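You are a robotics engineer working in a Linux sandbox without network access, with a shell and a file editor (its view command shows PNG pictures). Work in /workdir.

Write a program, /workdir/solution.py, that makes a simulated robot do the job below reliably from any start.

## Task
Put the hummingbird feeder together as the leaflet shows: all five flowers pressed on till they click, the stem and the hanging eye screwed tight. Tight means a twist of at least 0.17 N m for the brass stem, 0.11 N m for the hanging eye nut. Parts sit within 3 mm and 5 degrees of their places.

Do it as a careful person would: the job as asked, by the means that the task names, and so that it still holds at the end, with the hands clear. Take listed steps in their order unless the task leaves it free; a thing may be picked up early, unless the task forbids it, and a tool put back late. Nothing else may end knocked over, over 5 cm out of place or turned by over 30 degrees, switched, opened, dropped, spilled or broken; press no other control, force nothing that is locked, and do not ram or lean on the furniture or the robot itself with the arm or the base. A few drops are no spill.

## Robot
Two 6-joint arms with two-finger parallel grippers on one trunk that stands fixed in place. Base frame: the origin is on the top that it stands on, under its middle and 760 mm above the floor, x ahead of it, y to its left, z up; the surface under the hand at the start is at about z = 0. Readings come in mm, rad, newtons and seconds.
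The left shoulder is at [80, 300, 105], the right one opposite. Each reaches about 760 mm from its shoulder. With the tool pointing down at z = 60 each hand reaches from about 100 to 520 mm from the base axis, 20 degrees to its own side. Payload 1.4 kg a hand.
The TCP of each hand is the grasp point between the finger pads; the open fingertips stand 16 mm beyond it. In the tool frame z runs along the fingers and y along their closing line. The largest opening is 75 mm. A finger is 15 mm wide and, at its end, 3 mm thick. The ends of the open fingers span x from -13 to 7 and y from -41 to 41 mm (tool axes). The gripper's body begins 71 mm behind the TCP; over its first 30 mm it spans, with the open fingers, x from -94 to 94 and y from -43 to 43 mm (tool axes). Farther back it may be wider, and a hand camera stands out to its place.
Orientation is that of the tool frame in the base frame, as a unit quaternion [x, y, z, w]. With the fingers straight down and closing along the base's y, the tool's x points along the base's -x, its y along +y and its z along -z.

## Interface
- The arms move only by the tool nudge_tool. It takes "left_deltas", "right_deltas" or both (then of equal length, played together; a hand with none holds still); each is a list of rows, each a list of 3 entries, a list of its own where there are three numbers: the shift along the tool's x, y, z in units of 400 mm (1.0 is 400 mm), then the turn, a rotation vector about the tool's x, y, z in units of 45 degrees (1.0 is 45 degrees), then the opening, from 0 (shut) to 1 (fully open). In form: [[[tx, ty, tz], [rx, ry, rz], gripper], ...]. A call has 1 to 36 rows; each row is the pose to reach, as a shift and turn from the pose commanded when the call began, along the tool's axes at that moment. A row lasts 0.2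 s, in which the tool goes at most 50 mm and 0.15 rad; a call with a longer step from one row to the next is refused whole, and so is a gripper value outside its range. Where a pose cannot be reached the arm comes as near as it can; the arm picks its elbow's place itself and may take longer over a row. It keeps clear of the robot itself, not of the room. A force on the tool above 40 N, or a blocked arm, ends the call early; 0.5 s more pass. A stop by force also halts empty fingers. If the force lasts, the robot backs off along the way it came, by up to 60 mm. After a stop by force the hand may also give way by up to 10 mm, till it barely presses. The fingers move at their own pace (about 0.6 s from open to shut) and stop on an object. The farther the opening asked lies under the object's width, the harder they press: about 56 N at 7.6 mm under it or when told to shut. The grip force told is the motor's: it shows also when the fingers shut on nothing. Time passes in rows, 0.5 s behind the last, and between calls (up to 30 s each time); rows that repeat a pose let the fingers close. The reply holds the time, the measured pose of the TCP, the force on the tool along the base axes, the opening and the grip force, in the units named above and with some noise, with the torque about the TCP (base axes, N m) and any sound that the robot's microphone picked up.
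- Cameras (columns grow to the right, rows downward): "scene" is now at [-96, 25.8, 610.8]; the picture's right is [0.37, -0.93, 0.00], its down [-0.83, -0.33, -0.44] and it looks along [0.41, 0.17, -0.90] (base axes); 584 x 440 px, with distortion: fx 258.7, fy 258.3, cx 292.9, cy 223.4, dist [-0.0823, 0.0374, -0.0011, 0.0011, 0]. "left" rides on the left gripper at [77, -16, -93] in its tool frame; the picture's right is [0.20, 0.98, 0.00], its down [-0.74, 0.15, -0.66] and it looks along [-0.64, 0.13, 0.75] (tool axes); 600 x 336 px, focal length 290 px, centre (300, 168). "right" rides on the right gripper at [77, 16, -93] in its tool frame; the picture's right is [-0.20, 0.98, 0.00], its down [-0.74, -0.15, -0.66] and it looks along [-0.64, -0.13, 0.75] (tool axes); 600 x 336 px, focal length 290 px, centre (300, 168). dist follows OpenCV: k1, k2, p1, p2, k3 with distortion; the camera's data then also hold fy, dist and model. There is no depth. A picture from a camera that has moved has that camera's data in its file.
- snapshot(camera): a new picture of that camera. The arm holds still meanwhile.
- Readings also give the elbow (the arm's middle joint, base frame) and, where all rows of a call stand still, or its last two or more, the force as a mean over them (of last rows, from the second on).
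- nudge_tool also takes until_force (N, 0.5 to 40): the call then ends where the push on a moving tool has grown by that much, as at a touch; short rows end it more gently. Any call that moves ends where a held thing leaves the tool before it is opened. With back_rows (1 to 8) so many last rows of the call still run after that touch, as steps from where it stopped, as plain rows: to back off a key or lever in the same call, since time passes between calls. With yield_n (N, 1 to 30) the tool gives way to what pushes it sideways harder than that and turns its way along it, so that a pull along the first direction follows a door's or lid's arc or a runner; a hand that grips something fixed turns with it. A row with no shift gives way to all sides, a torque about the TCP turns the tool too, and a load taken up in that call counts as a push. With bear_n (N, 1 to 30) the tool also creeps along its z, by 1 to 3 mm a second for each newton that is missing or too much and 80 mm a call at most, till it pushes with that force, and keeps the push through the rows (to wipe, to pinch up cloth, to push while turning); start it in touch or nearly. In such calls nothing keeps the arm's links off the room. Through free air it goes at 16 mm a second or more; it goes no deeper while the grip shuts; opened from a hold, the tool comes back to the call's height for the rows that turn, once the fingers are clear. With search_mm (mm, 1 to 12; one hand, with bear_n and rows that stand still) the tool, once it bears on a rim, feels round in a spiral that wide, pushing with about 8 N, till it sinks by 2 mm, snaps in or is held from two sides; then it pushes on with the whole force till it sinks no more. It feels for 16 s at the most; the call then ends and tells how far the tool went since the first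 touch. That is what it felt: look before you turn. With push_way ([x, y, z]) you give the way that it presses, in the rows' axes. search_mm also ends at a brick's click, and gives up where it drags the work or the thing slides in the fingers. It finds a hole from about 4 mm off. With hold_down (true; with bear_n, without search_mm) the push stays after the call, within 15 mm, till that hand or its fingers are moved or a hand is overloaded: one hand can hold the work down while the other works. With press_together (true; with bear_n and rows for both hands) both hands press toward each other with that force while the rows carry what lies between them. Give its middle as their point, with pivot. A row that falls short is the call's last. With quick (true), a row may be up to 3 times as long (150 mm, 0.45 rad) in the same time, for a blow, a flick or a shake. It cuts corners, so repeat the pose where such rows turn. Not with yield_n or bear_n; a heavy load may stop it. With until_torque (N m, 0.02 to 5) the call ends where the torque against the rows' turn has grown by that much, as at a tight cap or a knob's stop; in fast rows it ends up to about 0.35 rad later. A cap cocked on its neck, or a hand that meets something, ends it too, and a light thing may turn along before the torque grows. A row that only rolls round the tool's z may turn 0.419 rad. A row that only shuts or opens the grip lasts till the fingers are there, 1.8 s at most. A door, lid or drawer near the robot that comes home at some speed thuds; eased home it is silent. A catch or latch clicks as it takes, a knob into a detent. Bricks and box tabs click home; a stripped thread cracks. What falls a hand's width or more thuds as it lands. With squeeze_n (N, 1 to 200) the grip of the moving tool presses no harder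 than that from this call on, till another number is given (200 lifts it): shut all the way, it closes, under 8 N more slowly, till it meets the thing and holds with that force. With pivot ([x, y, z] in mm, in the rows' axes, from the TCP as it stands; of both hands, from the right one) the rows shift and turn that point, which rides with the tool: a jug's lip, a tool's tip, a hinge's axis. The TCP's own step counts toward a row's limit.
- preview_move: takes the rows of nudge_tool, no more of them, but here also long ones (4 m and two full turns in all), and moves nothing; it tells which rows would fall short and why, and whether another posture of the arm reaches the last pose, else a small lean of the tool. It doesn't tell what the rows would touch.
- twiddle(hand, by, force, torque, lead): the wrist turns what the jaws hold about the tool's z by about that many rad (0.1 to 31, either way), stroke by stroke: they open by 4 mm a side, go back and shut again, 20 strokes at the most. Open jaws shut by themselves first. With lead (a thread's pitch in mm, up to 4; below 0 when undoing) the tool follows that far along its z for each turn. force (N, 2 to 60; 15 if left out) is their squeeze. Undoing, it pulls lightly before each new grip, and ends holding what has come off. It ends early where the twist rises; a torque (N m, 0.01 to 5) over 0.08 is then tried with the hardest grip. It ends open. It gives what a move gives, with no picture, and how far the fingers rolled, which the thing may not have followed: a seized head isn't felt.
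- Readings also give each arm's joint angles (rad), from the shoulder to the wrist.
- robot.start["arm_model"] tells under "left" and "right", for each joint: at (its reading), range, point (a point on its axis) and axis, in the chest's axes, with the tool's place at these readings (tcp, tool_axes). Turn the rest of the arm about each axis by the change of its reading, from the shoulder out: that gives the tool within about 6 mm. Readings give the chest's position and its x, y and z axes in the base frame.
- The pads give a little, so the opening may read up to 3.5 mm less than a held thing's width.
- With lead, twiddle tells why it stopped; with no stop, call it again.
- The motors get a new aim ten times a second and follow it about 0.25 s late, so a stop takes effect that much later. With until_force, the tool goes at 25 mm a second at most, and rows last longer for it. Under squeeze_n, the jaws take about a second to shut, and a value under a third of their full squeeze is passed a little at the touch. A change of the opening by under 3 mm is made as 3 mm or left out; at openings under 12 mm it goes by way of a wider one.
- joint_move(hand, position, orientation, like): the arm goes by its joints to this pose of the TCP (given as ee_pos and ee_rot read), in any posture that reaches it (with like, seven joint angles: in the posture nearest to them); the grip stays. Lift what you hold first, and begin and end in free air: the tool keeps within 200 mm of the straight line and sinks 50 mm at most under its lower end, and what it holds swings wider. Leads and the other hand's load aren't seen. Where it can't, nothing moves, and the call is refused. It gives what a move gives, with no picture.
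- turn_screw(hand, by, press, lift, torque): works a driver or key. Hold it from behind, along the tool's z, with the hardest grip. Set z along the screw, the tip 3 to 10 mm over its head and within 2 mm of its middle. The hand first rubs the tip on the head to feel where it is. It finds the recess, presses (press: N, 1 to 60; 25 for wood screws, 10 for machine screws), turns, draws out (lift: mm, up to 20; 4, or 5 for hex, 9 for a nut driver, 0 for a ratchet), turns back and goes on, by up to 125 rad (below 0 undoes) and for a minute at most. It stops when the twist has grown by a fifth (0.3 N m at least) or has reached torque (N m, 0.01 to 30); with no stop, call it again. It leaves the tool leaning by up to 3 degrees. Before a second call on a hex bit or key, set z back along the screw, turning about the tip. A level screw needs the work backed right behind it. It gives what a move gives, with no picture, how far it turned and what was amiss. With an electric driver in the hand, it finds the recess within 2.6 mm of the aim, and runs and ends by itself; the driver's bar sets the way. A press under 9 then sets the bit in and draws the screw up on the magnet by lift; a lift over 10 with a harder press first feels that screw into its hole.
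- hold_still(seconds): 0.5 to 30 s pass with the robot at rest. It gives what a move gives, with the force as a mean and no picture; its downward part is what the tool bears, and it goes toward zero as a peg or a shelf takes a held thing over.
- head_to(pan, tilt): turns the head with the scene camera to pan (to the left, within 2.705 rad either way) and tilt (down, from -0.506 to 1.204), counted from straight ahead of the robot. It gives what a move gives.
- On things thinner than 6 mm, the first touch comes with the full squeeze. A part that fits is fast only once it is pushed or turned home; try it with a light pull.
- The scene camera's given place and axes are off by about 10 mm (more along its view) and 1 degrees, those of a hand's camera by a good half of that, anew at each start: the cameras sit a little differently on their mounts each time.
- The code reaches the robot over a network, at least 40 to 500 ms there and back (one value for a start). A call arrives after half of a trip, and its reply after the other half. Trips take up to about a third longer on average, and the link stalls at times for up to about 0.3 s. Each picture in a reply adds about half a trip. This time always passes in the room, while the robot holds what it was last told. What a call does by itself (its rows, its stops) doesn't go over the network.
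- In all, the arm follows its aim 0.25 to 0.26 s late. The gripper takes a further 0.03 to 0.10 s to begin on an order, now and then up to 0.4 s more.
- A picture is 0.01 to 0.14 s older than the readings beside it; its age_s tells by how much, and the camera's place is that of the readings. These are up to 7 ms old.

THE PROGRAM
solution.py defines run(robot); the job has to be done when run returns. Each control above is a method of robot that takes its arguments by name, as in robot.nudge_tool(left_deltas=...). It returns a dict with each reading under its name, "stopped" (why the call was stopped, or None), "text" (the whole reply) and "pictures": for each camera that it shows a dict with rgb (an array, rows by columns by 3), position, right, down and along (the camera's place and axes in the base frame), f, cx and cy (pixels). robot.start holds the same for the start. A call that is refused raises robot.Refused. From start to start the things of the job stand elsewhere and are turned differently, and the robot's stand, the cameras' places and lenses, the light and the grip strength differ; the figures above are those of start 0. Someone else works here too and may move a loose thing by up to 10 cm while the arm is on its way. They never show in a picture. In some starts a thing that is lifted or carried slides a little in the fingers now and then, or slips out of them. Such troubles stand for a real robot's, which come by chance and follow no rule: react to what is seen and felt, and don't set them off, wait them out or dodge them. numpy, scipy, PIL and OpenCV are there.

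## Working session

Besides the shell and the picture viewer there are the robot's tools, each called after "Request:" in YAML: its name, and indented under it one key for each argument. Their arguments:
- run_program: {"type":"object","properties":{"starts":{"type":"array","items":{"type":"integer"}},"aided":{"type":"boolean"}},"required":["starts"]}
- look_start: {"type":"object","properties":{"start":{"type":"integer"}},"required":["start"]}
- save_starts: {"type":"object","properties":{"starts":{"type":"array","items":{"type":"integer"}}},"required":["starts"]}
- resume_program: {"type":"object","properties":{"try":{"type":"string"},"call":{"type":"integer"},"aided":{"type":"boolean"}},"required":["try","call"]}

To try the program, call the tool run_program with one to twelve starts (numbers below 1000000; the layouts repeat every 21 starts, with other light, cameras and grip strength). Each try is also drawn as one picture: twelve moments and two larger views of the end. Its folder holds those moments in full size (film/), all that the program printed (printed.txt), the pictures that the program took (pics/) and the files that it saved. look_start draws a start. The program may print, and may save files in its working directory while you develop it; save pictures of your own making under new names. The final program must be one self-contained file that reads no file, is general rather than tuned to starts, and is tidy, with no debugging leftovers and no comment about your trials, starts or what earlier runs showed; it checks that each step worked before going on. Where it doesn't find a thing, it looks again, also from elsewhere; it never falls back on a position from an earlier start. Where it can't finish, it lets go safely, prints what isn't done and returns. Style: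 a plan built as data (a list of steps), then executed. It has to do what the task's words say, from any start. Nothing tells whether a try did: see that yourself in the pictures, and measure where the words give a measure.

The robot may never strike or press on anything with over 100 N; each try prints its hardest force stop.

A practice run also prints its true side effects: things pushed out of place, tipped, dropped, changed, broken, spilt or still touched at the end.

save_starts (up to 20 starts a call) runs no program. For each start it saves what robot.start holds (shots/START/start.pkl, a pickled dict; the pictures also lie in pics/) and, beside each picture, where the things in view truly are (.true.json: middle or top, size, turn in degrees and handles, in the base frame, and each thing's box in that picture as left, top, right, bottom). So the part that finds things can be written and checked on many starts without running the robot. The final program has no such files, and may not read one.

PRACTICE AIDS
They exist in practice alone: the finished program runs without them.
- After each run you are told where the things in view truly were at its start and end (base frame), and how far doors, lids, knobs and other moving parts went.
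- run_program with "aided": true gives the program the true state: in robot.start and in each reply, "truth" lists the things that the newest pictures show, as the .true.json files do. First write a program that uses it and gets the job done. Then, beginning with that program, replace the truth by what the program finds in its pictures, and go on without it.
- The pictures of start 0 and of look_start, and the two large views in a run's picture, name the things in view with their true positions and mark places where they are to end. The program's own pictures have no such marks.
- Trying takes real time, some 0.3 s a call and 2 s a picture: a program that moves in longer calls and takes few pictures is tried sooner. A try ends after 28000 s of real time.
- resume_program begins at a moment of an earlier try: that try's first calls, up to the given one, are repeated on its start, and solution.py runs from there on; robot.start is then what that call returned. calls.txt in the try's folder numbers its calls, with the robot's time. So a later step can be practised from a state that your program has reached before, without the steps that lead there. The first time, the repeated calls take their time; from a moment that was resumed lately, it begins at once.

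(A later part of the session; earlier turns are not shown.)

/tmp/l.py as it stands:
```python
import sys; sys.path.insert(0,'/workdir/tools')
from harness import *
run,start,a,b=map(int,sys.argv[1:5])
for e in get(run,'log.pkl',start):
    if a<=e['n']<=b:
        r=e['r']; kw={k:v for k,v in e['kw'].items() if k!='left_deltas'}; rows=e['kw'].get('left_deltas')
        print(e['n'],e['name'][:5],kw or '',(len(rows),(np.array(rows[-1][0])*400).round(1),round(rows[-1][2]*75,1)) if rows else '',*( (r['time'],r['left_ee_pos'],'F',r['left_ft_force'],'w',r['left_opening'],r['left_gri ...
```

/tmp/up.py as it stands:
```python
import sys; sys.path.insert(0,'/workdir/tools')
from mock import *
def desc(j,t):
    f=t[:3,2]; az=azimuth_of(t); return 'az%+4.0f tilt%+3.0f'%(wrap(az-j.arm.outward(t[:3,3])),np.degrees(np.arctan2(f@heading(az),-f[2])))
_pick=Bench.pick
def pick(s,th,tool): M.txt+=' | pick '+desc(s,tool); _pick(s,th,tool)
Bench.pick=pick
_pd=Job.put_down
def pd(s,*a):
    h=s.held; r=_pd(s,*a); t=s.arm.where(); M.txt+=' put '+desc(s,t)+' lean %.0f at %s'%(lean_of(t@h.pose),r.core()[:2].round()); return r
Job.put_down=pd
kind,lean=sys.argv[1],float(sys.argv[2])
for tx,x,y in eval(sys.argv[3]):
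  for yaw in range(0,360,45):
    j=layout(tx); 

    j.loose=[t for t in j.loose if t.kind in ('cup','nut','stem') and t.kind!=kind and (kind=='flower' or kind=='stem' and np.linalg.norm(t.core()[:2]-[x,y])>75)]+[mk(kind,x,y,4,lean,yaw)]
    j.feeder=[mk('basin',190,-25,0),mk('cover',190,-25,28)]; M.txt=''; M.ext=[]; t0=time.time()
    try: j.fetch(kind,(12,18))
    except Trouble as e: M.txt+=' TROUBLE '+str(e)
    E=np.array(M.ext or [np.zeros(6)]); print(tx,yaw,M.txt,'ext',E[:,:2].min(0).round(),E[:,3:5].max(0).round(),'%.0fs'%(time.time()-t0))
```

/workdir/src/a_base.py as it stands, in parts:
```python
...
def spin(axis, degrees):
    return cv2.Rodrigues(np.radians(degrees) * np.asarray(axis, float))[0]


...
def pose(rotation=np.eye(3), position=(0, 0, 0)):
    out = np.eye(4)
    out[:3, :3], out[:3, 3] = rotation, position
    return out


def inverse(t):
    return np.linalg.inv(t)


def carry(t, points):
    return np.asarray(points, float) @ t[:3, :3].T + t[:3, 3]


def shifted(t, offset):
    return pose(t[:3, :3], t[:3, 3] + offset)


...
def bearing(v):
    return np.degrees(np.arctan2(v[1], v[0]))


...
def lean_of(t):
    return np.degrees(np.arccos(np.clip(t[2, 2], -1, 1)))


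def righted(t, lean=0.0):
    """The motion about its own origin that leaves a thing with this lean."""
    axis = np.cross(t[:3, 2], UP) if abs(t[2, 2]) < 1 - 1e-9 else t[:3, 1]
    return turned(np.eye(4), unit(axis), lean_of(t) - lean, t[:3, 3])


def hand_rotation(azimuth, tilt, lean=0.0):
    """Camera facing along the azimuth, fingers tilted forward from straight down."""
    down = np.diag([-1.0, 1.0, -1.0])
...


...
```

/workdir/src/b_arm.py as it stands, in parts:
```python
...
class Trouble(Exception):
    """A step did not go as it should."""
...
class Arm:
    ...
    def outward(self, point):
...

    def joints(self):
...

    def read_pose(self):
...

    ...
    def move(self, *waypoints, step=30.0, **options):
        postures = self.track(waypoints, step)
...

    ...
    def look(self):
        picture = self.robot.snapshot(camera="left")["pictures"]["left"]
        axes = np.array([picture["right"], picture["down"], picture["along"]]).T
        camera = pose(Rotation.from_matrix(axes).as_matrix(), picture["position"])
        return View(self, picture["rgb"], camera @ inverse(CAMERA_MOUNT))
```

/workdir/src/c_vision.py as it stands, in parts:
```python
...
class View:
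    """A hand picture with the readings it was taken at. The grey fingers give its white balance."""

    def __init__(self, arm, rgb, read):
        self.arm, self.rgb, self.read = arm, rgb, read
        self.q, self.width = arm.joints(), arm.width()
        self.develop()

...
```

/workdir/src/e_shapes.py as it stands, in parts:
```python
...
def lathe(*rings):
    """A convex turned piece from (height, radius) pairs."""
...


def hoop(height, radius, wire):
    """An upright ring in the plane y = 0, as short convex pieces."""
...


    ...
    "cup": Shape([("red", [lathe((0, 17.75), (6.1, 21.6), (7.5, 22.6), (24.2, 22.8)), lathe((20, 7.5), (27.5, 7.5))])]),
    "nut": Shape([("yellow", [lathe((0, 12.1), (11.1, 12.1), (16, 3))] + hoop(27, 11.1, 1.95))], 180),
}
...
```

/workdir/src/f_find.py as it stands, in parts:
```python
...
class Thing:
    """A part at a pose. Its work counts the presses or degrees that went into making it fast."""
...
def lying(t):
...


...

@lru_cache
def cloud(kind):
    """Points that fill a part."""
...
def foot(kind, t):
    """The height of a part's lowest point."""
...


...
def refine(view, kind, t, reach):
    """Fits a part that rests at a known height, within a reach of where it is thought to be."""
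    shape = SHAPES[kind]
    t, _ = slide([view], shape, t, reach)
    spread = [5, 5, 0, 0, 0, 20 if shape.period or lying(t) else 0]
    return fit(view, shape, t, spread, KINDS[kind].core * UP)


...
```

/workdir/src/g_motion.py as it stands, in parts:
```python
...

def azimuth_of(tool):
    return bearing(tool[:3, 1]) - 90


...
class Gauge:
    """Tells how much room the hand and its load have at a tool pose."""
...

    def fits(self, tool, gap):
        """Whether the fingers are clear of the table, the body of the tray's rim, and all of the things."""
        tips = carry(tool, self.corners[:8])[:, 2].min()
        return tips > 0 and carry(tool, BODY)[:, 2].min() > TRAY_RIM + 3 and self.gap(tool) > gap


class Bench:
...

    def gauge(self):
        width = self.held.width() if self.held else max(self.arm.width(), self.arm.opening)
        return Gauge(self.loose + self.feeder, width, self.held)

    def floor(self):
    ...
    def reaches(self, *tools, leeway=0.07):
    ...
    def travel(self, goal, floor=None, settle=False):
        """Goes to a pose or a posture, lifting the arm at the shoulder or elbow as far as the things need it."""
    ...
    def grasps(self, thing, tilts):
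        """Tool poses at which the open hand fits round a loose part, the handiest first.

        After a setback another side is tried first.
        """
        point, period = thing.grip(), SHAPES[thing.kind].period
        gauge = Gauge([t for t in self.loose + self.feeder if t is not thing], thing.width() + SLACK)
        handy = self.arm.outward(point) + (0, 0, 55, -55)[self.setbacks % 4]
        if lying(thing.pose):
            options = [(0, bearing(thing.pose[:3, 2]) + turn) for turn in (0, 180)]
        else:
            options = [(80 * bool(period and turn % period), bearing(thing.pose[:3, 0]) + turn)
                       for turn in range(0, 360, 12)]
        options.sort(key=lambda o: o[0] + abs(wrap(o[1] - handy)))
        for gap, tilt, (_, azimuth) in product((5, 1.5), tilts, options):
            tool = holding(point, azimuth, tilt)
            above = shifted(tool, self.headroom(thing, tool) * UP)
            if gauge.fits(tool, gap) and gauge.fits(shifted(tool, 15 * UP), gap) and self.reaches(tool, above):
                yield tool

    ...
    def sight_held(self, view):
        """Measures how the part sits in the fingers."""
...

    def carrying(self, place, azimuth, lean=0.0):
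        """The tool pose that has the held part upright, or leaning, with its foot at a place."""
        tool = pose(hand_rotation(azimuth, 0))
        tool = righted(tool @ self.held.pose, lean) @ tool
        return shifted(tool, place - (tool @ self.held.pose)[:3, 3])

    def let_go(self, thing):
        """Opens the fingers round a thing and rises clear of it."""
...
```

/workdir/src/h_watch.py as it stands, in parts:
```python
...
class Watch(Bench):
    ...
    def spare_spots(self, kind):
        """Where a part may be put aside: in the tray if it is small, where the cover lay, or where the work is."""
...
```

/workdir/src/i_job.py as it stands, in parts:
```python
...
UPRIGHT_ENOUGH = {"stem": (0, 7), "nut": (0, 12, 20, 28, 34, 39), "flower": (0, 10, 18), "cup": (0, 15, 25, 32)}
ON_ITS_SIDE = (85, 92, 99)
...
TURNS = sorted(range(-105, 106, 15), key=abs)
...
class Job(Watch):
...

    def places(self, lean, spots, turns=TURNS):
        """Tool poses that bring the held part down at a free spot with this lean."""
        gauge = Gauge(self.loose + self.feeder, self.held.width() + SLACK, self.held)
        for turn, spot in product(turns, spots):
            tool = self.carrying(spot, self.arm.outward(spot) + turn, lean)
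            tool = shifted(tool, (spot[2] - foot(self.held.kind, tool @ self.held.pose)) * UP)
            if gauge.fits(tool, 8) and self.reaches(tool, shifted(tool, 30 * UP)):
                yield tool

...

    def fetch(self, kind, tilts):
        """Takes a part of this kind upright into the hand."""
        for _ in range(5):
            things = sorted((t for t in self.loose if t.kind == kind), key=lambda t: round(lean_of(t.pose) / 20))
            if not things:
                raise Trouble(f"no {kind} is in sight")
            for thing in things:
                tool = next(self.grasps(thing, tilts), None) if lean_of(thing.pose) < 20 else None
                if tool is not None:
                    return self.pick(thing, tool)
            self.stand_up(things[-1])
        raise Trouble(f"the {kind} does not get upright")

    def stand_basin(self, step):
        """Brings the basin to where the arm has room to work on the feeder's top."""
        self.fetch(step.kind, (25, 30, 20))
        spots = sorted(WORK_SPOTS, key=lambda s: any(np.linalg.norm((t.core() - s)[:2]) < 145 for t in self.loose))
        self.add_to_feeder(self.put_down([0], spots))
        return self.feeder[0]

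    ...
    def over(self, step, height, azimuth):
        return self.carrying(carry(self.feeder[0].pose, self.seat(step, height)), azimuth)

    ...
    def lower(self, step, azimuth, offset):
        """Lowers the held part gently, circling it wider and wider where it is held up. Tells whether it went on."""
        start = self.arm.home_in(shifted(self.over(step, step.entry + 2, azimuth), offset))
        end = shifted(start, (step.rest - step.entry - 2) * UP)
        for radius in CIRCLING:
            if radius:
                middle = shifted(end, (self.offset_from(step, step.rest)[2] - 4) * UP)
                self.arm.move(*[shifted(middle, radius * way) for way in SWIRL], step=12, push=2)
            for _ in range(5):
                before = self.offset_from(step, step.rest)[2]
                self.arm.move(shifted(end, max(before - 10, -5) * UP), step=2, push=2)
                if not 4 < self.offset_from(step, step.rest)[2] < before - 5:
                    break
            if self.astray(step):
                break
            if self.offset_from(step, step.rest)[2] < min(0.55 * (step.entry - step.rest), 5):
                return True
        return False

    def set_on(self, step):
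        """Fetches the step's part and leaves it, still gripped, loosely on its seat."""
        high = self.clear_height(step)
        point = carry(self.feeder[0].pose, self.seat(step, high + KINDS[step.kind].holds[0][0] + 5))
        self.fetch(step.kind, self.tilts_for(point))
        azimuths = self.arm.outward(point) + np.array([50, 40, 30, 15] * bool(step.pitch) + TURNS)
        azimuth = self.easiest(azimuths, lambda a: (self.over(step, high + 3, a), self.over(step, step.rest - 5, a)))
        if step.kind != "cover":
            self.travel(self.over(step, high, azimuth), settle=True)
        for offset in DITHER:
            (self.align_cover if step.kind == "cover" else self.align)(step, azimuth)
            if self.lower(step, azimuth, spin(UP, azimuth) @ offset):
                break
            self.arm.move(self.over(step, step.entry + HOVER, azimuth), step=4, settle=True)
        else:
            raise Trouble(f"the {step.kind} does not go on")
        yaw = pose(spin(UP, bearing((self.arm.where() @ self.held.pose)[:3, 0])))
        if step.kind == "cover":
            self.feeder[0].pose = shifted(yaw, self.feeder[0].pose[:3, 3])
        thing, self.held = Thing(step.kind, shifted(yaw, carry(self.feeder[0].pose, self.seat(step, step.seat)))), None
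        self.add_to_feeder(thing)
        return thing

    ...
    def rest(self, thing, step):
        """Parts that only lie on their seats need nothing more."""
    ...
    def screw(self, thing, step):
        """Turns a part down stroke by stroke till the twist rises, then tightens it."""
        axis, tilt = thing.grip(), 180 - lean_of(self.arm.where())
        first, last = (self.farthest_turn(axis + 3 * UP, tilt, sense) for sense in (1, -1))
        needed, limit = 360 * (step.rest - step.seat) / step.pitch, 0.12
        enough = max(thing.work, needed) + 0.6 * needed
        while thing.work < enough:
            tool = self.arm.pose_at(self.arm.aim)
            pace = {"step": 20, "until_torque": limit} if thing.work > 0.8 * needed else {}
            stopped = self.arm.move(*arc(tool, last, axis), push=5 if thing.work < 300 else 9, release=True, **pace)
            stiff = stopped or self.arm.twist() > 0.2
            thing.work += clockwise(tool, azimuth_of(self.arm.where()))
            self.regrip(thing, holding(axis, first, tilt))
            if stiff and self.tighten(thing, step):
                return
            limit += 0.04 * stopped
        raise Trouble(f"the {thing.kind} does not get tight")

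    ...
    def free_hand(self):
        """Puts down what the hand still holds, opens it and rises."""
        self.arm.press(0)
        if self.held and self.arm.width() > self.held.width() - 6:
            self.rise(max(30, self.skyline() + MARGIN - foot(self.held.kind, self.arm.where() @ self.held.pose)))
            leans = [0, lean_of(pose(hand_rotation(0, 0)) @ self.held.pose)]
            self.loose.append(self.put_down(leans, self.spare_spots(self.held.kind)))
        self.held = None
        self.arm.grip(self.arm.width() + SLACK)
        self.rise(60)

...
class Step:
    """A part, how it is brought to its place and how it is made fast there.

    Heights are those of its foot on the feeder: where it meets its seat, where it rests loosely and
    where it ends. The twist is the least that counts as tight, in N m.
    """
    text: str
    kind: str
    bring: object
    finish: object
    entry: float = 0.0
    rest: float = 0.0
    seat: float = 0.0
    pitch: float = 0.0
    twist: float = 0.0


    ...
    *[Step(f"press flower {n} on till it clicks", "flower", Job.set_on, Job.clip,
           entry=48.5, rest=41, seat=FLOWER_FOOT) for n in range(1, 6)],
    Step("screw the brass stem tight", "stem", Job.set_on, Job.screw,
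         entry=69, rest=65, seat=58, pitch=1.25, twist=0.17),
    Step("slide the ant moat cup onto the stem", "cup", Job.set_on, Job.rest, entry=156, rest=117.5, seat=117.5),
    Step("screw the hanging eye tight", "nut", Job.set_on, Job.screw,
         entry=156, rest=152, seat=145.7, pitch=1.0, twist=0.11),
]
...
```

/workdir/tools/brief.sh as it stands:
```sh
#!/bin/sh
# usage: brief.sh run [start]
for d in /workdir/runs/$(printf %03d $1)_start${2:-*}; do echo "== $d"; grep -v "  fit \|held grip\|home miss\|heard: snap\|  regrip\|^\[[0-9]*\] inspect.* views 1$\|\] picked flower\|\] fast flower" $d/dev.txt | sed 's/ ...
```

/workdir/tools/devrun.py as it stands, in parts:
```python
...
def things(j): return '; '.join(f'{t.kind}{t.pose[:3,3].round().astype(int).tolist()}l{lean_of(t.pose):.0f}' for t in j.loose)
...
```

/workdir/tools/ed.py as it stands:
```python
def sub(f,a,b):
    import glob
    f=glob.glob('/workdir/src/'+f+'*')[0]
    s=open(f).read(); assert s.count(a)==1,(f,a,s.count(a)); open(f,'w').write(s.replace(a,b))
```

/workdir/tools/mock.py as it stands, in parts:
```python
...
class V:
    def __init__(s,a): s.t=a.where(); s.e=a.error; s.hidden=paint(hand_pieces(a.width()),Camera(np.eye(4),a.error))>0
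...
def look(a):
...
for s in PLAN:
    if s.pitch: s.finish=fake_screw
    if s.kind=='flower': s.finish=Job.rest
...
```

```bash
cd /workdir; python3 - <<'E'
import sys; sys.path.insert(0,'tools')
from ed import sub
sub('b_','''        picture = self.robot.snapshot(camera="left")["pictures"]["left"]
        axes = np.array([picture["right"], picture["down"], picture["along"]]).T
        camera = pose(Rotation.from_matrix(axes).as_matrix(), picture["position"])
        return View(self, picture["rgb"], camera @ inverse(CAMERA_MOUNT))
''','''        return View(self, self.robot.snapshot(camera="left")["pictures"]["left"]["rgb"])
''')
sub('c_','''    def __init__(self, arm, rgb, read):
        self.arm, self.rgb, self.read = arm, rgb, read
        self.q, self.width = arm.joints(), arm.width()
''','''    def __init__(self, arm, rgb):
        self.arm, self.rgb = arm, rgb
        self.read, self.q, self.width = arm.read_pose(), arm.joints(), arm.width()
''')
sub('e_','lathe((0, 12.1), (11.1, 12.1), (16, 3))] + hoop(27, 11.1, 1.95)','lathe((0, 12), (11.2, 12), (16, 3))] + hoop(26.5, 10.85, 1.85)')
sub('f_','''    spread = [5, 5, 0, 0, 0, 20 if shape.period or lying(t) else 0]
    return fit(view, shape, t, spread, KINDS[kind].core * UP)
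''','''    rolls, turns = lying(t) and bool(shape.period), lying(t) or bool(shape.period)
    return fit(view, shape, t, [5, 5, 0, 20 * rolls, 0, 20 * turns], KINDS[kind].core * UP, spin(UP, bearing(t[:3, 2])))
''')
sub('g_','''    def gauge(self):
        width = self.held.width() if self.held else max(self.arm.width(), self.arm.opening)
        return Gauge(self.loose + self.feeder, width, self.held)
''','''    def things(self, but=None):
        return [thing for thing in self.loose + self.feeder if thing is not but]

    def gauge(self):
        width = self.held.width() if self.held else max(self.arm.width(), self.arm.opening)
        return Gauge(self.things(), width, self.held)
''')
sub('g_','Gauge([t for t in self.loose + self.feeder if t is not thing], thing','Gauge(self.things(but=thing), thing')
sub('g_','''    def carrying(self, place, azimuth, lean=0.0):
        """The tool pose that has the held part upright, or leaning, with its foot at a place."""
        tool = pose(hand_rotation(azimuth, 0))
        tool = righted(tool @ self.held.pose, lean) @ tool
        return shifted(tool, place - (tool @ self.held.pose)[:3, 3])

''','')
sub('g_','''def azimuth_of(tool):''','''def carrying(held, place, azimuth, lean=0.0):
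    """The tool pose that has a held part upright, or leaning, with its foot at a place."""
    tool = pose(hand_rotation(azimuth, 0))
    tool = righted(tool @ held.pose, lean) @ tool
    return shifted(tool, place - (tool @ held.pose)[:3, 3])


def azimuth_of(tool):''')
sub('g_','''    def fits(self, tool, gap):
        """Whether the fingers are clear of the table, the body of the tray's rim, and all of the things."""
        tips = carry(tool, self.corners[:8])[:, 2].min()
        return tips > 0 and carry(tool, BODY)[:, 2].min() > TRAY_RIM + 3 and self.gap(tool) > gap
''','''    def aloft(self, tool):
        """Whether the fingers are clear of the table and the body of the tray's rim."""
        return carry(tool, self.corners[:8])[:, 2].min() > 0 and carry(tool, BODY)[:, 2].min() > TRAY_RIM + 3

    def fits(self, tool, gap):
        return self.aloft(tool) and self.gap(tool) > gap
''')
s=open('src/i_job.py').read()
a=s.index('    def places(self'); b=s.index('    def fetch(self')
s=s[:a]+'''    def places(self, held, leans, spots=None, turns=TURNS, but=None):
        """Tool poses that bring a held part down at a free spot with one of the leans."""
        gauge = Gauge(self.things(but), held.width() + SLACK, held)
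        for lean in leans:
            down = carrying(held, np.zeros(3), 0, lean)
            down = shifted(down, -foot(held.kind, down @ held.pose) * UP)
            if gauge.aloft(shifted(down, TRAY_FLOOR * UP)):
                for turn, spot in product(turns, spots or self.spare_spots(held.kind)):
                    tool = pose(spin(UP, self.arm.outward(spot) + turn), spot) @ down
                    if gauge.fits(tool, 8) and self.reaches(tool, shifted(tool, 30 * UP)):
                        yield tool

    def put_down(self, places):
        """Lowers the held part at the first of the places. Gives it as it should come to rest."""
        tool = next(places, None)
        if tool is None:
            raise Trouble(f"there is no place to put the {self.held.kind}")
        self.travel(shifted(tool, 30 * UP))
        self.arm.move(shifted(tool, 6 * UP), step=6)
        self.arm.move(tool, step=2)
        thing, self.held = come_to_rest(self.held.kind, tool @ self.held.pose), None
        return thing

    def upending(self, thing):
        """A grasp of a part and the least lean at which it can then be put down, or None."""
        grasps = list(self.grasps(thing, (0, 12, -12, 20, -20, 26, -26, 31, -31, 35, -35)))
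        for lean, tool in product(ON_ITS_SIDE if thing.upturned else UPRIGHT_ENOUGH[thing.kind], grasps):
            held = Thing(thing.kind, inverse(tool) @ thing.pose, thing.upturned)
            if next(self.places(held, [lean + 2], but=thing), None) is not None:
                return tool, lean
        return None

    def stand_up(self, thing):
        """Puts a part down nearer to upright and within reach, or first lays it so that this can be done."""
        tool, lean = self.upending(thing) or (next(self.grasps(thing, (0, 12, -12, 24, -24)), None), None)
        if tool is None:
            raise Trouble(f"the {thing.kind} lies where the hand cannot take it")
        self.pick(thing, tool)
        self.sight_held(self.arm.look())
        if lean is None:
            across = self.places(self.held, [lean_of(thing.pose)], turns=(90, -90, 70, -70, 50, -50))
            places = (t for t in across if self.upending(come_to_rest(thing.kind, t @ self.held.pose)))
        else:
            places = self.places(self.held, lean + np.arange(7))
        self.loose.append(self.put_down(places))
        self.let_go(self.loose[-1])

'''+s[b:]
s=s.replace('self.put_down([0], spots)','self.put_down(self.places(self.held, [0], spots))')
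s=s.replace('self.put_down(leans, self.spare_spots(self.held.kind))','self.put_down(self.places(self.held, leans))')
s=s.replace('self.carrying(carry(','carrying(self.held, carry(')
s=s.replace('min(0.55 * (step.entry - step.rest), 5)','min(0.45 * (step.entry - step.rest), 5)')
s=s.replace('entry=48.5, rest=41,','entry=48.5, rest=42.3,').replace('entry=69, rest=65, seat=58, pitch=1.25,','entry=70, rest=66.5, seat=58, turns=6,').replace('seat=145.7, pitch=1.0,','seat=145.7, turns=6,')
s=s.replace('    pitch: float = 0.0','    turns: float = 0.0').replace('bool(step.pitch)','bool(step.turns)').replace('360 * (step.rest - step.seat) / step.pitch, 0.12','360 * step.turns, 0.12')
s=s.replace('where it ends. The twist is the least that counts as tight, in N m.','where it ends. A thread takes about so many turns, and the twist is the least that counts as tight, in N m.')
open('src/i_job.py','w').write(s)
sub('f_','''@lru_cache
def rests(kind, lean):''','''def come_to_rest(kind, t):
    """A part as it ends up when it is let go at a pose."""
    lean = min(KINDS[kind].leans, key=lambda a: abs(a - lean_of(t)))
    resting = righted(t, lean) @ t
    return Thing(kind, shifted(resting, (foot(kind, t) - foot(kind, resting)) * UP), upturned=lean == 180)


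@lru_cache
def rests(kind, lean):''')
E
sed -i 's/if s.pitch:/if s.turns:/' tools/mock.py
(OMP_NUM_THREADS=1 python3 /tmp/up.py stem 92 "((240,294,163),(340,395,172))" > /tmp/up1.txt 2>&1 &) ; OMP_NUM_THREADS=1 timeout 500 python3 /tmp/up.py flower 180 "((240,190,230),)" | head -3;  OMP_NUM_THREADS=1 timeout 300 python3 /tmp/up.py flower 66 "((240,180,250),)"; cat /tmp/up1.txt
```

```text
240 0  | pick az +21 tilt-26 put az -31 tilt+40 lean 0 at [234. 200.] | pick az -30 tilt+12 ext [ 84. 111.] [397. 390.] 3s
240 45  | pick az +64 tilt-26 put az -31 tilt+40 lean 0 at [234. 200.] | pick az -30 tilt+12 ext [ 84. 111.] [398. 390.] 3s
240 90  | pick az -69 tilt-12 put az +93 tilt-12 lean 66 at [229. 193.] | pick az +95 tilt+26 put az +73 tilt-40 lean 0 at [189. 245.] | pick az -46 tilt+12 ext [103.  61.] [402. 428.] 6s
240 135  | pick az -23 tilt-24 put az +93 tilt-24 lean 66 at [231. 237.] | pick az +96 tilt+26 put az +73 tilt-40 lean 0 at [189. 245.] | pick az -46 tilt+12 ext [ 87. 104.] [402. 428.] 6s
240 180  | pick az +23 tilt-12 put az +93 tilt-12 lean 66 at [229. 193.] | pick az +95 tilt+26 put az +73 tilt-40 lean 0 at [189. 245.] | pick az -46 tilt+12 ext [99. 61.] [402. 428.] 6s
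240 225  | pick az +69 tilt-12 put az +93 tilt-12 lean 66 at [229. 193.] | pick az +95 tilt+26 put az +73 tilt-40 lean 0 at [189. 245.] | pick az -46 tilt+12 ext [90. 61.] [402. 428.] 6s
240 270  | pick az -64 tilt-26 put az -31 tilt+40 lean 0 at [234. 200.] | pick az +30 tilt+12 ext [ 97. 111.] [398. 391.] 3s
240 315  | pick az -21 tilt-26 put az -31 tilt+40 lean 0 at [234. 200.] | pick az +30 tilt+12 ext [ 91. 120.] [398. 391.] 3s
240 0  | pick az +26 tilt+12 put az +73 tilt+12 lean 92 at [236. 253.] | pick az +71 tilt-31 put az  -0 tilt+60 lean 1 at [279. 201.] | pick az  +0 tilt+12 ext [67. 96.] [421. 484.] 4s
240 45  | pick az +66 tilt+12 put az +73 tilt+12 lean 92 at [236. 253.] | pick az +71 tilt-31 put az  -0 tilt+60 lean 1 at [279. 200.] | pick az  +0 tilt+12 ext [67. 74.] [416. 484.] 3s
240 90  TROUBLE the stem lies where the hand cannot take it ext [0. 0.] [0. 0.] 0s
240 135  | pick az -18 tilt+31 put az-103 tilt-60 lean 1 at [234. 200.] | pick az  +3 tilt+12 ext [53. 18.] [400. 356.] 3s
240 180  | pick az +37 tilt+31 put az-103 tilt-60 lean 1 at [234. 200.] | pick az  +3 tilt+12 ext [53. -8.] [398. 330.] 4s
240 225  | pick az +87 tilt+26 put az +90 tilt-59 lean 7 at [160. 430.] | pick az +18 tilt+12 ext [-29.  10.] [400. 592.] 4s
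240 270  | pick az -51 tilt-26 put az  -0 tilt+59 lean 7 at [279. 200.] | pick az  -0 tilt+12 ext [ 73. -20.] [401. 328.] 3s
240 315  | pick az -12 tilt+12 put az +73 tilt+12 lean 92 at [236. 253.] | pick az +71 tilt-31 put az  -0 tilt+60 lean 1 at [279. 200.] | pick az  +0 tilt+12 ext [67. 40.] [414. 484.] 4s
340 0  | pick az +19 tilt+12 put az +79 tilt+12 lean 92 at [337. 208.] | pick az-102 tilt+31 put az-104 tilt-60 lean 1 at [334. 200.] | pick az  +3 tilt+12 ext [174.   1.] [522. 438.] 4s
340 45  | pick az +59 tilt+12 put az +79 tilt+12 lean 92 at [337. 208.] | pick az-102 tilt+31 put az-104 tilt-60 lean 1 at [334. 200.] | pick az  +3 tilt+12 ext [174.   1.] [517. 438.] 3s
340 90  | pick az -78 tilt+31 put az-104 tilt-60 lean 1 at [334. 201.] | pick az  +3 tilt+12 ext [174.   1.] [464. 401.] 3s
340 135  | pick az -28 tilt+31 put az-104 tilt-60 lean 1 at [334. 200.] | pick az  +3 tilt+12 ext [175.   1.] [421. 366.] 2s
340 180  | pick az +24 tilt+31 put az-104 tilt-60 lean 1 at [334. 200.] | pick az  +3 tilt+12 ext [166.   1.] [410. 329.] 2s
340 225  | pick az +74 tilt+31 put az-104 tilt-60 lean 1 at [334. 201.] | pick az  +3 tilt+12 ext [173. -21.] [421. 331.] 3s
340 270  | pick az -62 tilt +0 put az +79 tilt -0 lean 92 at [337. 208.] | pick az-102 tilt+31 put az-104 tilt-60 lean 1 at [334. 200.] | pick az  +3 tilt+12 ext [174.   1.] [464. 438.] 5s
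340 315  | pick az -21 tilt+12 put az +79 tilt+12 lean 92 at [337. 208.] | pick az-102 tilt+31 put az-104 tilt-60 lean 1 at [334. 200.] | pick az  +3 tilt+12 ext [174.   1.] [515. 438.] 5s
```

```bash
cd /workdir; sed -i 's/for yaw in range(0,360,45):/for yaw in range(0,360,int(sys.argv[4]) if len(sys.argv)>4 else 45):/; s/time.time()-t0))$/time.time()-t0),flush=True)/' /tmp/up.py; OMP_NUM_THREADS=1 timeout 100 python3 -m cProfile -s cumtime /tmp/up.py flower 180 "((340,300,230),)" 360 | head -30 | cut -c1-200;  OMP_NUM_THREADS=1 timeout 100 python3 /tmp/up.py cup 180 "((340,300,230),)" 360;  OMP_NUM_THREADS=1 timeout 100 python3 /tmp/up.py cup 90 "((340,300,230),)" 90
```

```text
340 0  | pick az  +4 tilt+35 put az -76 tilt-44 lean 101 at [335. 214.] | pick az -80 tilt+31 put az -75 tilt-43 lean 16 at [334. 200.] | pick az  -3 tilt+12 ext [108.   3.] [420. 345.] 6s
340 0  | pick az +16 tilt-20 put az  +0 tilt+44 lean 26 at [334. 200.] | pick az  +0 tilt+12 ext [138. 124.] [432. 332.] 1s
340 90  | pick az -76 tilt+31 put az -75 tilt-43 lean 16 at [334. 200.] | pick az  -3 tilt+12 ext [214.   3.] [420. 357.] 1s
340 180  | pick az +17 tilt+31 put az -75 tilt-43 lean 16 at [334. 200.] | pick az  -3 tilt+12 ext [169.   3.] [420. 332.] 1s
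340 270  | pick az -72 tilt-31 put az  +0 tilt+43 lean 16 at [334. 200.] | pick az  -0 tilt+12 ext [137.  87.] [419. 332.] 1s
```

```bash
cd /workdir; python3 - <<'E'
import sys; sys.path.insert(0,'tools')
from ed import sub
sub('i_','ON_ITS_SIDE = (85, 92, 99)','ON_ITS_SIDE = (85, 92, 99, 104)')
sub('i_','places = (t for t in across if','places = (t for t in islice(across, 24) if')
sub('a_','import groupby, product','import groupby, islice, product')
E
OMP_NUM_THREADS=1 timeout 250 python3 /tmp/up.py flower 180 "((340,300,230),(240,190,230))" 360 | cut -c1-230
```

```text
340 0  | pick az +17 tilt+35 put az +59 tilt-41 lean 104 at [283. 239.] | pick az +64 tilt+26 put az +59 tilt-40 lean 0 at [289. 246.] | pick az  -0 tilt+12 ext [113. 117.] [456. 418.] 9s
240 0  | pick az -45 tilt+35 put az +59 tilt-41 lean 104 at [182. 240.] | pick az +65 tilt +0 put az +94 tilt +0 lean 66 at [229. 193.] | pick az +95 tilt+26 put az +73 tilt-40 lean 0 at [189. 245.] | pick az -58 tilt+12 ext [74. 
```

Request:
run_program:
  starts: [44,63,82]
  aided: true

```text
start 44: the program ran to its end; ended at 1129 s after 488 calls; force stops 0; side effects: none; picture: runs/043_start44/film.png
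truly, at the start (base frame, mm): feeder basin middle [336.0, -116.0, 35.0], turned 100.0 degrees; feeder cover middle [293.0, 447.0, 15.0], turned 165.0 degrees; ant moat cup middle [394.0, 275.0, 18.0], turned -64.0 degrees; yellow flower port middle [268.0, 262.0, 13.0], turned 0.0 degrees; yellow flower port middle [268.0, 201.0, 13.0], turned 0.0 degrees; yellow flower port middle [268.0, 140.0, 13.0], turned 0.0 degrees; yellow flower port middle [322.0, 275.0, 13.0], turned 50.0 degrees; yellow flower port middle [328.0, 201.0, 13.0], turned 0.0 degrees; brass stem middle [395.0, 172.0, 15.0], turned -120.0 degrees; hanging eye nut middle [401.0, 115.0, 16.0], turned -96.0 degrees; cup of rice middle [340.0, -330.0, 26.0], turned 0.0 degrees; tray of feeder parts middle [340.0, 202.0, 8.0], turned -90.0 degrees; cream jug middle [500.0, -420.0, 73.0], turned -160.0 degrees; hummingbird feeder leaflet middle [594.0, 208.0, 133.0], turned -88.0 degrees; walnut middle [298.0, -459.0, 23.0], turned -150.0 degrees; walnut middle [334.0, -480.0, 23.0], turned 90.0 degrees
truly, at the end (base frame, mm): feeder basin middle [191.0, -17.0, 35.0], turned 88.0 degrees; feeder cover middle [191.0, -18.0, 43.0], turned 53.0 degrees; ant moat cup middle [191.0, -18.0, 132.0], turned -141.0 degrees; yellow flower port middle [206.0, -67.0, 49.0], turned -72.0 degrees; yellow flower port middle [242.0, -19.0, 49.0], turned -65.0 degrees; yellow flower port middle [150.0, 12.0, 49.0], turned -19.0 degrees; yellow flower port middle [150.0, -48.0, 49.0], turned -20.0 degrees; yellow flower port middle [207.0, 30.0, 49.0], turned -68.0 degrees; brass stem middle [191.0, -17.0, 107.0], turned -127.0 degrees; hanging eye nut middle [191.0, -17.0, 166.0], turned 93.0 degrees;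 cup of rice middle [340.0, -330.0, 26.0], turned 0.0 degrees; cream jug middle [500.0, -420.0, 73.0], turned -160.0 degrees; tray of feeder parts middle [347.0, 208.0, 8.0], turned -94.0 degrees; walnut middle [298.0, -459.0, 23.0], turned -150.0 degrees; walnut middle [334.0, -480.0, 23.0], turned 90.0 degrees; nut bowl middle [310.0, -480.0, 21.0], turned 0.0 degrees
322 do>set_on>fetch>stand_up>pick
Trouble: the nut is not where it was
The feeder is put together.
real 2162 s

start 63: the program ran to its end; ended at 124 s after 43 calls; force stops 0; side effects: none; picture: runs/043_start63/film.png
truly, at the start (base frame, mm): feeder basin middle [217.0, -129.0, 35.0], turned 30.0 degrees; feeder cover middle [175.0, 430.0, 15.0], turned -91.0 degrees; ant moat cup middle [300.0, 237.0, 18.0], turned -90.0 degrees; yellow flower port middle [168.0, 262.0, 13.0], turned 0.0 degrees; yellow flower port middle [168.0, 201.0, 13.0], turned 0.0 degrees; yellow flower port middle [180.0, 139.0, 13.0], turned -40.0 degrees; yellow flower port middle [228.0, 262.0, 13.0], turned 0.0 degrees; yellow flower port middle [228.0, 201.0, 13.0], turned 0.0 degrees; brass stem middle [300.0, 142.0, 53.0], turned 0.0 degrees; hanging eye nut middle [230.0, 140.0, 24.0], turned 0.0 degrees; cream jug middle [400.0, -420.0, 73.0], turned -160.0 degrees; hummingbird feeder leaflet middle [535.0, 214.0, 133.0], turned -89.0 degrees; tray of feeder parts middle [240.0, 202.0, 8.0], turned -90.0 degrees; cup of rice middle [240.0, -330.0, 26.0], turned 0.0 degrees; juice glass middle [492.0, -120.0, 54.0], turned -90.0 degrees; citrus press middle [493.0, -120.0, 111.0], turned -90.0 degrees
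truly, at the end (base frame, mm): feeder basin middle [217.0, -129.0, 35.0], turned 30.0 degrees; feeder cover middle [175.0, 430.0, 15.0], turned -91.0 degrees; ant moat cup middle [300.0, 237.0, 18.0], turned -90.0 degrees; yellow flower port middle [168.0, 201.0, 13.0], turned 0.0 degrees; yellow flower port middle [180.0, 139.0, 13.0], turned -40.0 degrees; cream jug middle [400.0, -420.0, 73.0], turned -160.0 degrees; cup of rice middle [240.0, -330.0, 26.0], turned 0.0 degrees; juice glass middle [492.0, -120.0, 54.0], turned -90.0 degrees; citrus press middle [493.0, -120.0, 111.0], turned -90.0 degrees; walnut middle [234.0, -480.0, 23.0], turned 90.0 degrees; nut bowl middle [210.0, -480.0, 21.0], turned 0.0 degrees; walnut middle [198.0, -501.0, 23.0], turned -30.0 degrees; butter churn middle [581.0, -578.0, 127.0], turned -90.0 degrees; flour bowl middle [722.0, -360.0, 42.0], turned -90.0 degrees; tray of feeder parts middle [240.0, 202.0, 8.0], turned -90.0 degrees; citrus press lever middle [618.0, -120.0, 349.0], turned to 100.0 degrees (shut -6.0, open 100.0)
truly, parts that move: citrus press lever turns from -6 (shut) to 100 (open) degrees: 100 at the start, 100 to 100 on the way, 100 at the end
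34 do>stand_basin>fetch>pick
Trouble: the basin is not where it was
36 take_stock>free_hand
Trouble: the arm fell short
38 take_stock>free_hand
Trouble: the arm fell short
40 take_stock>free_hand
Trouble: the arm fell short
42 withdraw>free_hand
Trouble while withdrawing the hand: the arm fell short
Not done: stand the basin within reach; lay the cover on the basin; press flower 1 on till it clicks; press flower 2 on till it clicks; press flower 3 on till it clicks; press flower 4 on till it clicks; press flower 5 on till it clicks; screw the brass stem tight; slide the ant moat cup onto the stem; screw the hanging eye tight
real 147 s

start 82: the program ran to its end; ended at 1132 s after 421 calls; force stops 0; side effects: none; picture: runs/043_start82/film.png
truly, at the start (base frame, mm): feeder basin middle [293.0, -99.0, 35.0], turned 161.0 degrees; feeder cover middle [269.0, 411.0, 15.0], turned -94.0 degrees; ant moat cup middle [350.0, 237.0, 18.0], turned -90.0 degrees; yellow flower port middle [218.0, 262.0, 13.0], turned 0.0 degrees; yellow flower port middle [218.0, 201.0, 13.0], turned 0.0 degrees; yellow flower port middle [278.0, 262.0, 13.0], turned 0.0 degrees; yellow flower port middle [278.0, 201.0, 13.0], turned 0.0 degrees; brass stem middle [350.0, 142.0, 53.0], turned 0.0 degrees; hanging eye nut middle [303.0, 137.0, 16.0], turned -114.0 degrees; cream jug middle [450.0, -420.0, 73.0], turned -160.0 degrees; cup of rice middle [290.0, -330.0, 26.0], turned 0.0 degrees; hummingbird feeder leaflet middle [556.0, 207.0, 133.0], turned -86.0 degrees; tray of feeder parts middle [290.0, 202.0, 8.0], turned -90.0 degrees; juice glass middle [542.0, -120.0, 54.0], turned -90.0 degrees; walnut middle [284.0, -480.0, 23.0], turned 90.0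 degrees; nut bowl middle [260.0, -480.0, 21.0], turned 0.0 degrees
truly, at the end (base frame, mm): feeder basin middle [193.0, -21.0, 35.0], turned 149.0 degrees; feeder cover middle [193.0, -21.0, 43.0], turned -161.0 degrees; ant moat cup middle [192.0, -21.0, 132.0], turned -151.0 degrees; yellow flower port middle [153.0, -52.0, 49.0], turned -19.0 degrees; yellow flower port middle [208.0, 28.0, 49.0], turned -9.0 degrees; yellow flower port middle [244.0, -20.0, 49.0], turned -6.0 degrees; yellow flower port middle [151.0, 8.0, 49.0], turned -80.0 degrees; yellow flower port middle [210.0, -69.0, 49.0], turned -71.0 degrees; brass stem middle [193.0, -21.0, 107.0], turned -10.0 degrees; hanging eye nut middle [193.0, -21.0, 166.0], turned 117.0 degrees; cream jug middle [450.0, -420.0, 73.0], turned -160.0 degrees; cup of rice middle [290.0, -330.0, 26.0], turned 0.0 degrees; tray of feeder parts middle [290.0, 202.0, 8.0], turned -90.0 degrees; juice glass middle [542.0, -120.0, 54.0], turned -90.0 degrees; walnut middle [284.0, -480.0, 23.0], turned 90.0 degrees; walnut middle [248.0, -459.0, 23.0], turned -150.0 degrees
truly, parts that move: wire bail turns from 0 (shut) to 115 (open) degrees: 0 at the start, 0 to 0 on the way, 0 at the end
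The feeder is put together.
real 2151 s
```

```bash
cd /workdir; ls; wc -l src/*; python3 /tmp/l.py 43 63 28 43 250; W=160 tools/brief.sh 43 63 | head -60
```

```text
old
pics
runs
shots
solution.py
src
start0
tools
view
  120 src/a_base.py
  235 src/b_arm.py
  163 src/c_vision.py
  110 src/d_calib.py
  162 src/e_shapes.py
  202 src/f_find.py
  228 src/g_motion.py
  171 src/h_watch.py
  376 src/i_job.py
 1767 total
28 snaps {'camera': 'left'}  taken
29 nudge  (25, array([-188.6,   86.8,  -19.2]), 75.0) 91.2 [251.5, -38.8, 151.3] F [-3.8, 5.4, -4.1] w 75.0 0.1 
30 snaps {'camera': 'left'}  taken
31 nudge  (24, array([-18.6,   6.9,   5.9]), 75.0) 96.8 [252.0, -59.8, 151.5] F [0.8, -2.8, -0.1] w 75.0 0.1 
32 snaps {'camera': 'left'}  taken
33 nudge  (14, array([-89.7,  30.7,  84.4]), 75.0) 114.5 [207.4, -155.0, 90.4] F [1.1, -1.5, 1.0] w 75.0 0.0 
34 snaps {'camera': 'left'}  taken
35 nudge  (2, array([0, 0, 0]), 75.0) 115.6 [207.4, -155.1, 90.1] F [-1.4, 5.9, -2.2] w 75.0 0.1 
36 nudge  (6, array([ -6.7,   2.7, -35.1]), 75.0) 117.2 [207.1, -153.3, 116.7] F [-1.5, 7.4, -2.7] w 75.0 0.0 left hand out of reach, approached as far as the arm can: row 5 (row 5: the arm would meet the other arm; short by 9.0 mm and 0.0 rad)
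37 nudge  (2, array([0, 0, 0]), 75.0) 118.2 [207.1, -153.4, 116.8] F [-2.8, 8.1, -3.8] w 75.0 0.0 
38 nudge  (3, array([ -2.9,   0.9, -10.1]), 75.0) 119.0 [207.1, -153.4, 116.8] F [-2.4, 8.2, -3.6] w 75.0 0.1 left hand out of reach, approached as far as the arm can: row 1 (row 1: the arm would meet the other arm; short by 5.0 mm and 0.0 rad)
39 nudge  (2, array([0, 0, 0]), 75.0) 120.0 [207.1, -153.5, 116.8] F [-1.4, 8.4, -3.5] w 75.0 0.0 
40 nudge  (3, array([ -2.9,   0.9, -10.1]), 75.0) 120.8 [207.1, -153.5, 116.8] F [-2.3, 7.5, -3.4] w 75.0 0.0 left hand out of reach, approached as far as the arm can: row 1 (row 1: the arm would meet the other arm; short by 5.0 mm and 0.0 rad)
41 nudge  (2, array([0, 0, 0]), 75.0) 121.8 [207.1, -153.5, 116.8] F [-2.0, 7.2, -2.3] w 75.0 0.0 
42 nudge  (3, array([ -2.9,   0.9, -10.1]), 75.0) 122.6 [207.1, -153.6, 116.8] F [-2.0, 7.2, -3.3] w 75.0 0.1 left hand out of reach, approached as far as the arm can: row 1 (row 1: the arm would meet the other arm; short by 5.0 mm and 0.0 rad)
43 nudge  (2, array([0, 0, 0]), 75.0) 123.6 [207.0, -153.6, 116.8] F [-2.2, 6.8, -2.7] w 75.0 0.1 
== /workdir/runs/043_start63
[32] calibrated 23 [ 0.   -0.1   5.77 -0.36  2.39 -5.02  0.77  1.63 -2.47  0.3  -0.61 -0.25 -0.68 -0.83]
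[32] survey cup[280, 238, 4]l0; flower[207, 200, 4]l0; flower[146, 199, 4]l0; flower[206, 262, 4]l0; flower[160, 136, 4]l0; stem[279, 141, 4]l0; flower[144, 261
[34] TROUBLE the basin is not where it was in do>stand_basin>fetch>pick | taken
[36] TROUBLE the arm fell short in take_stock>free_hand | left hand out of reach, approached as far as the arm can: row 5 (row 5: the arm would meet the other a
[38] TROUBLE the arm fell short in take_stock>free_hand | left hand out of reach, approached as far as the arm can: row 1 (row 1: the arm would meet the other a
[40] TROUBLE the arm fell short in take_stock>free_hand | left hand out of reach, approached as far as the arm can: row 1 (row 1: the arm would meet the other a
[42] TROUBLE the arm fell short in withdraw>free_hand | left hand out of reach, approached as far as the arm can: row 1 (row 1: the arm would meet the other arm
```

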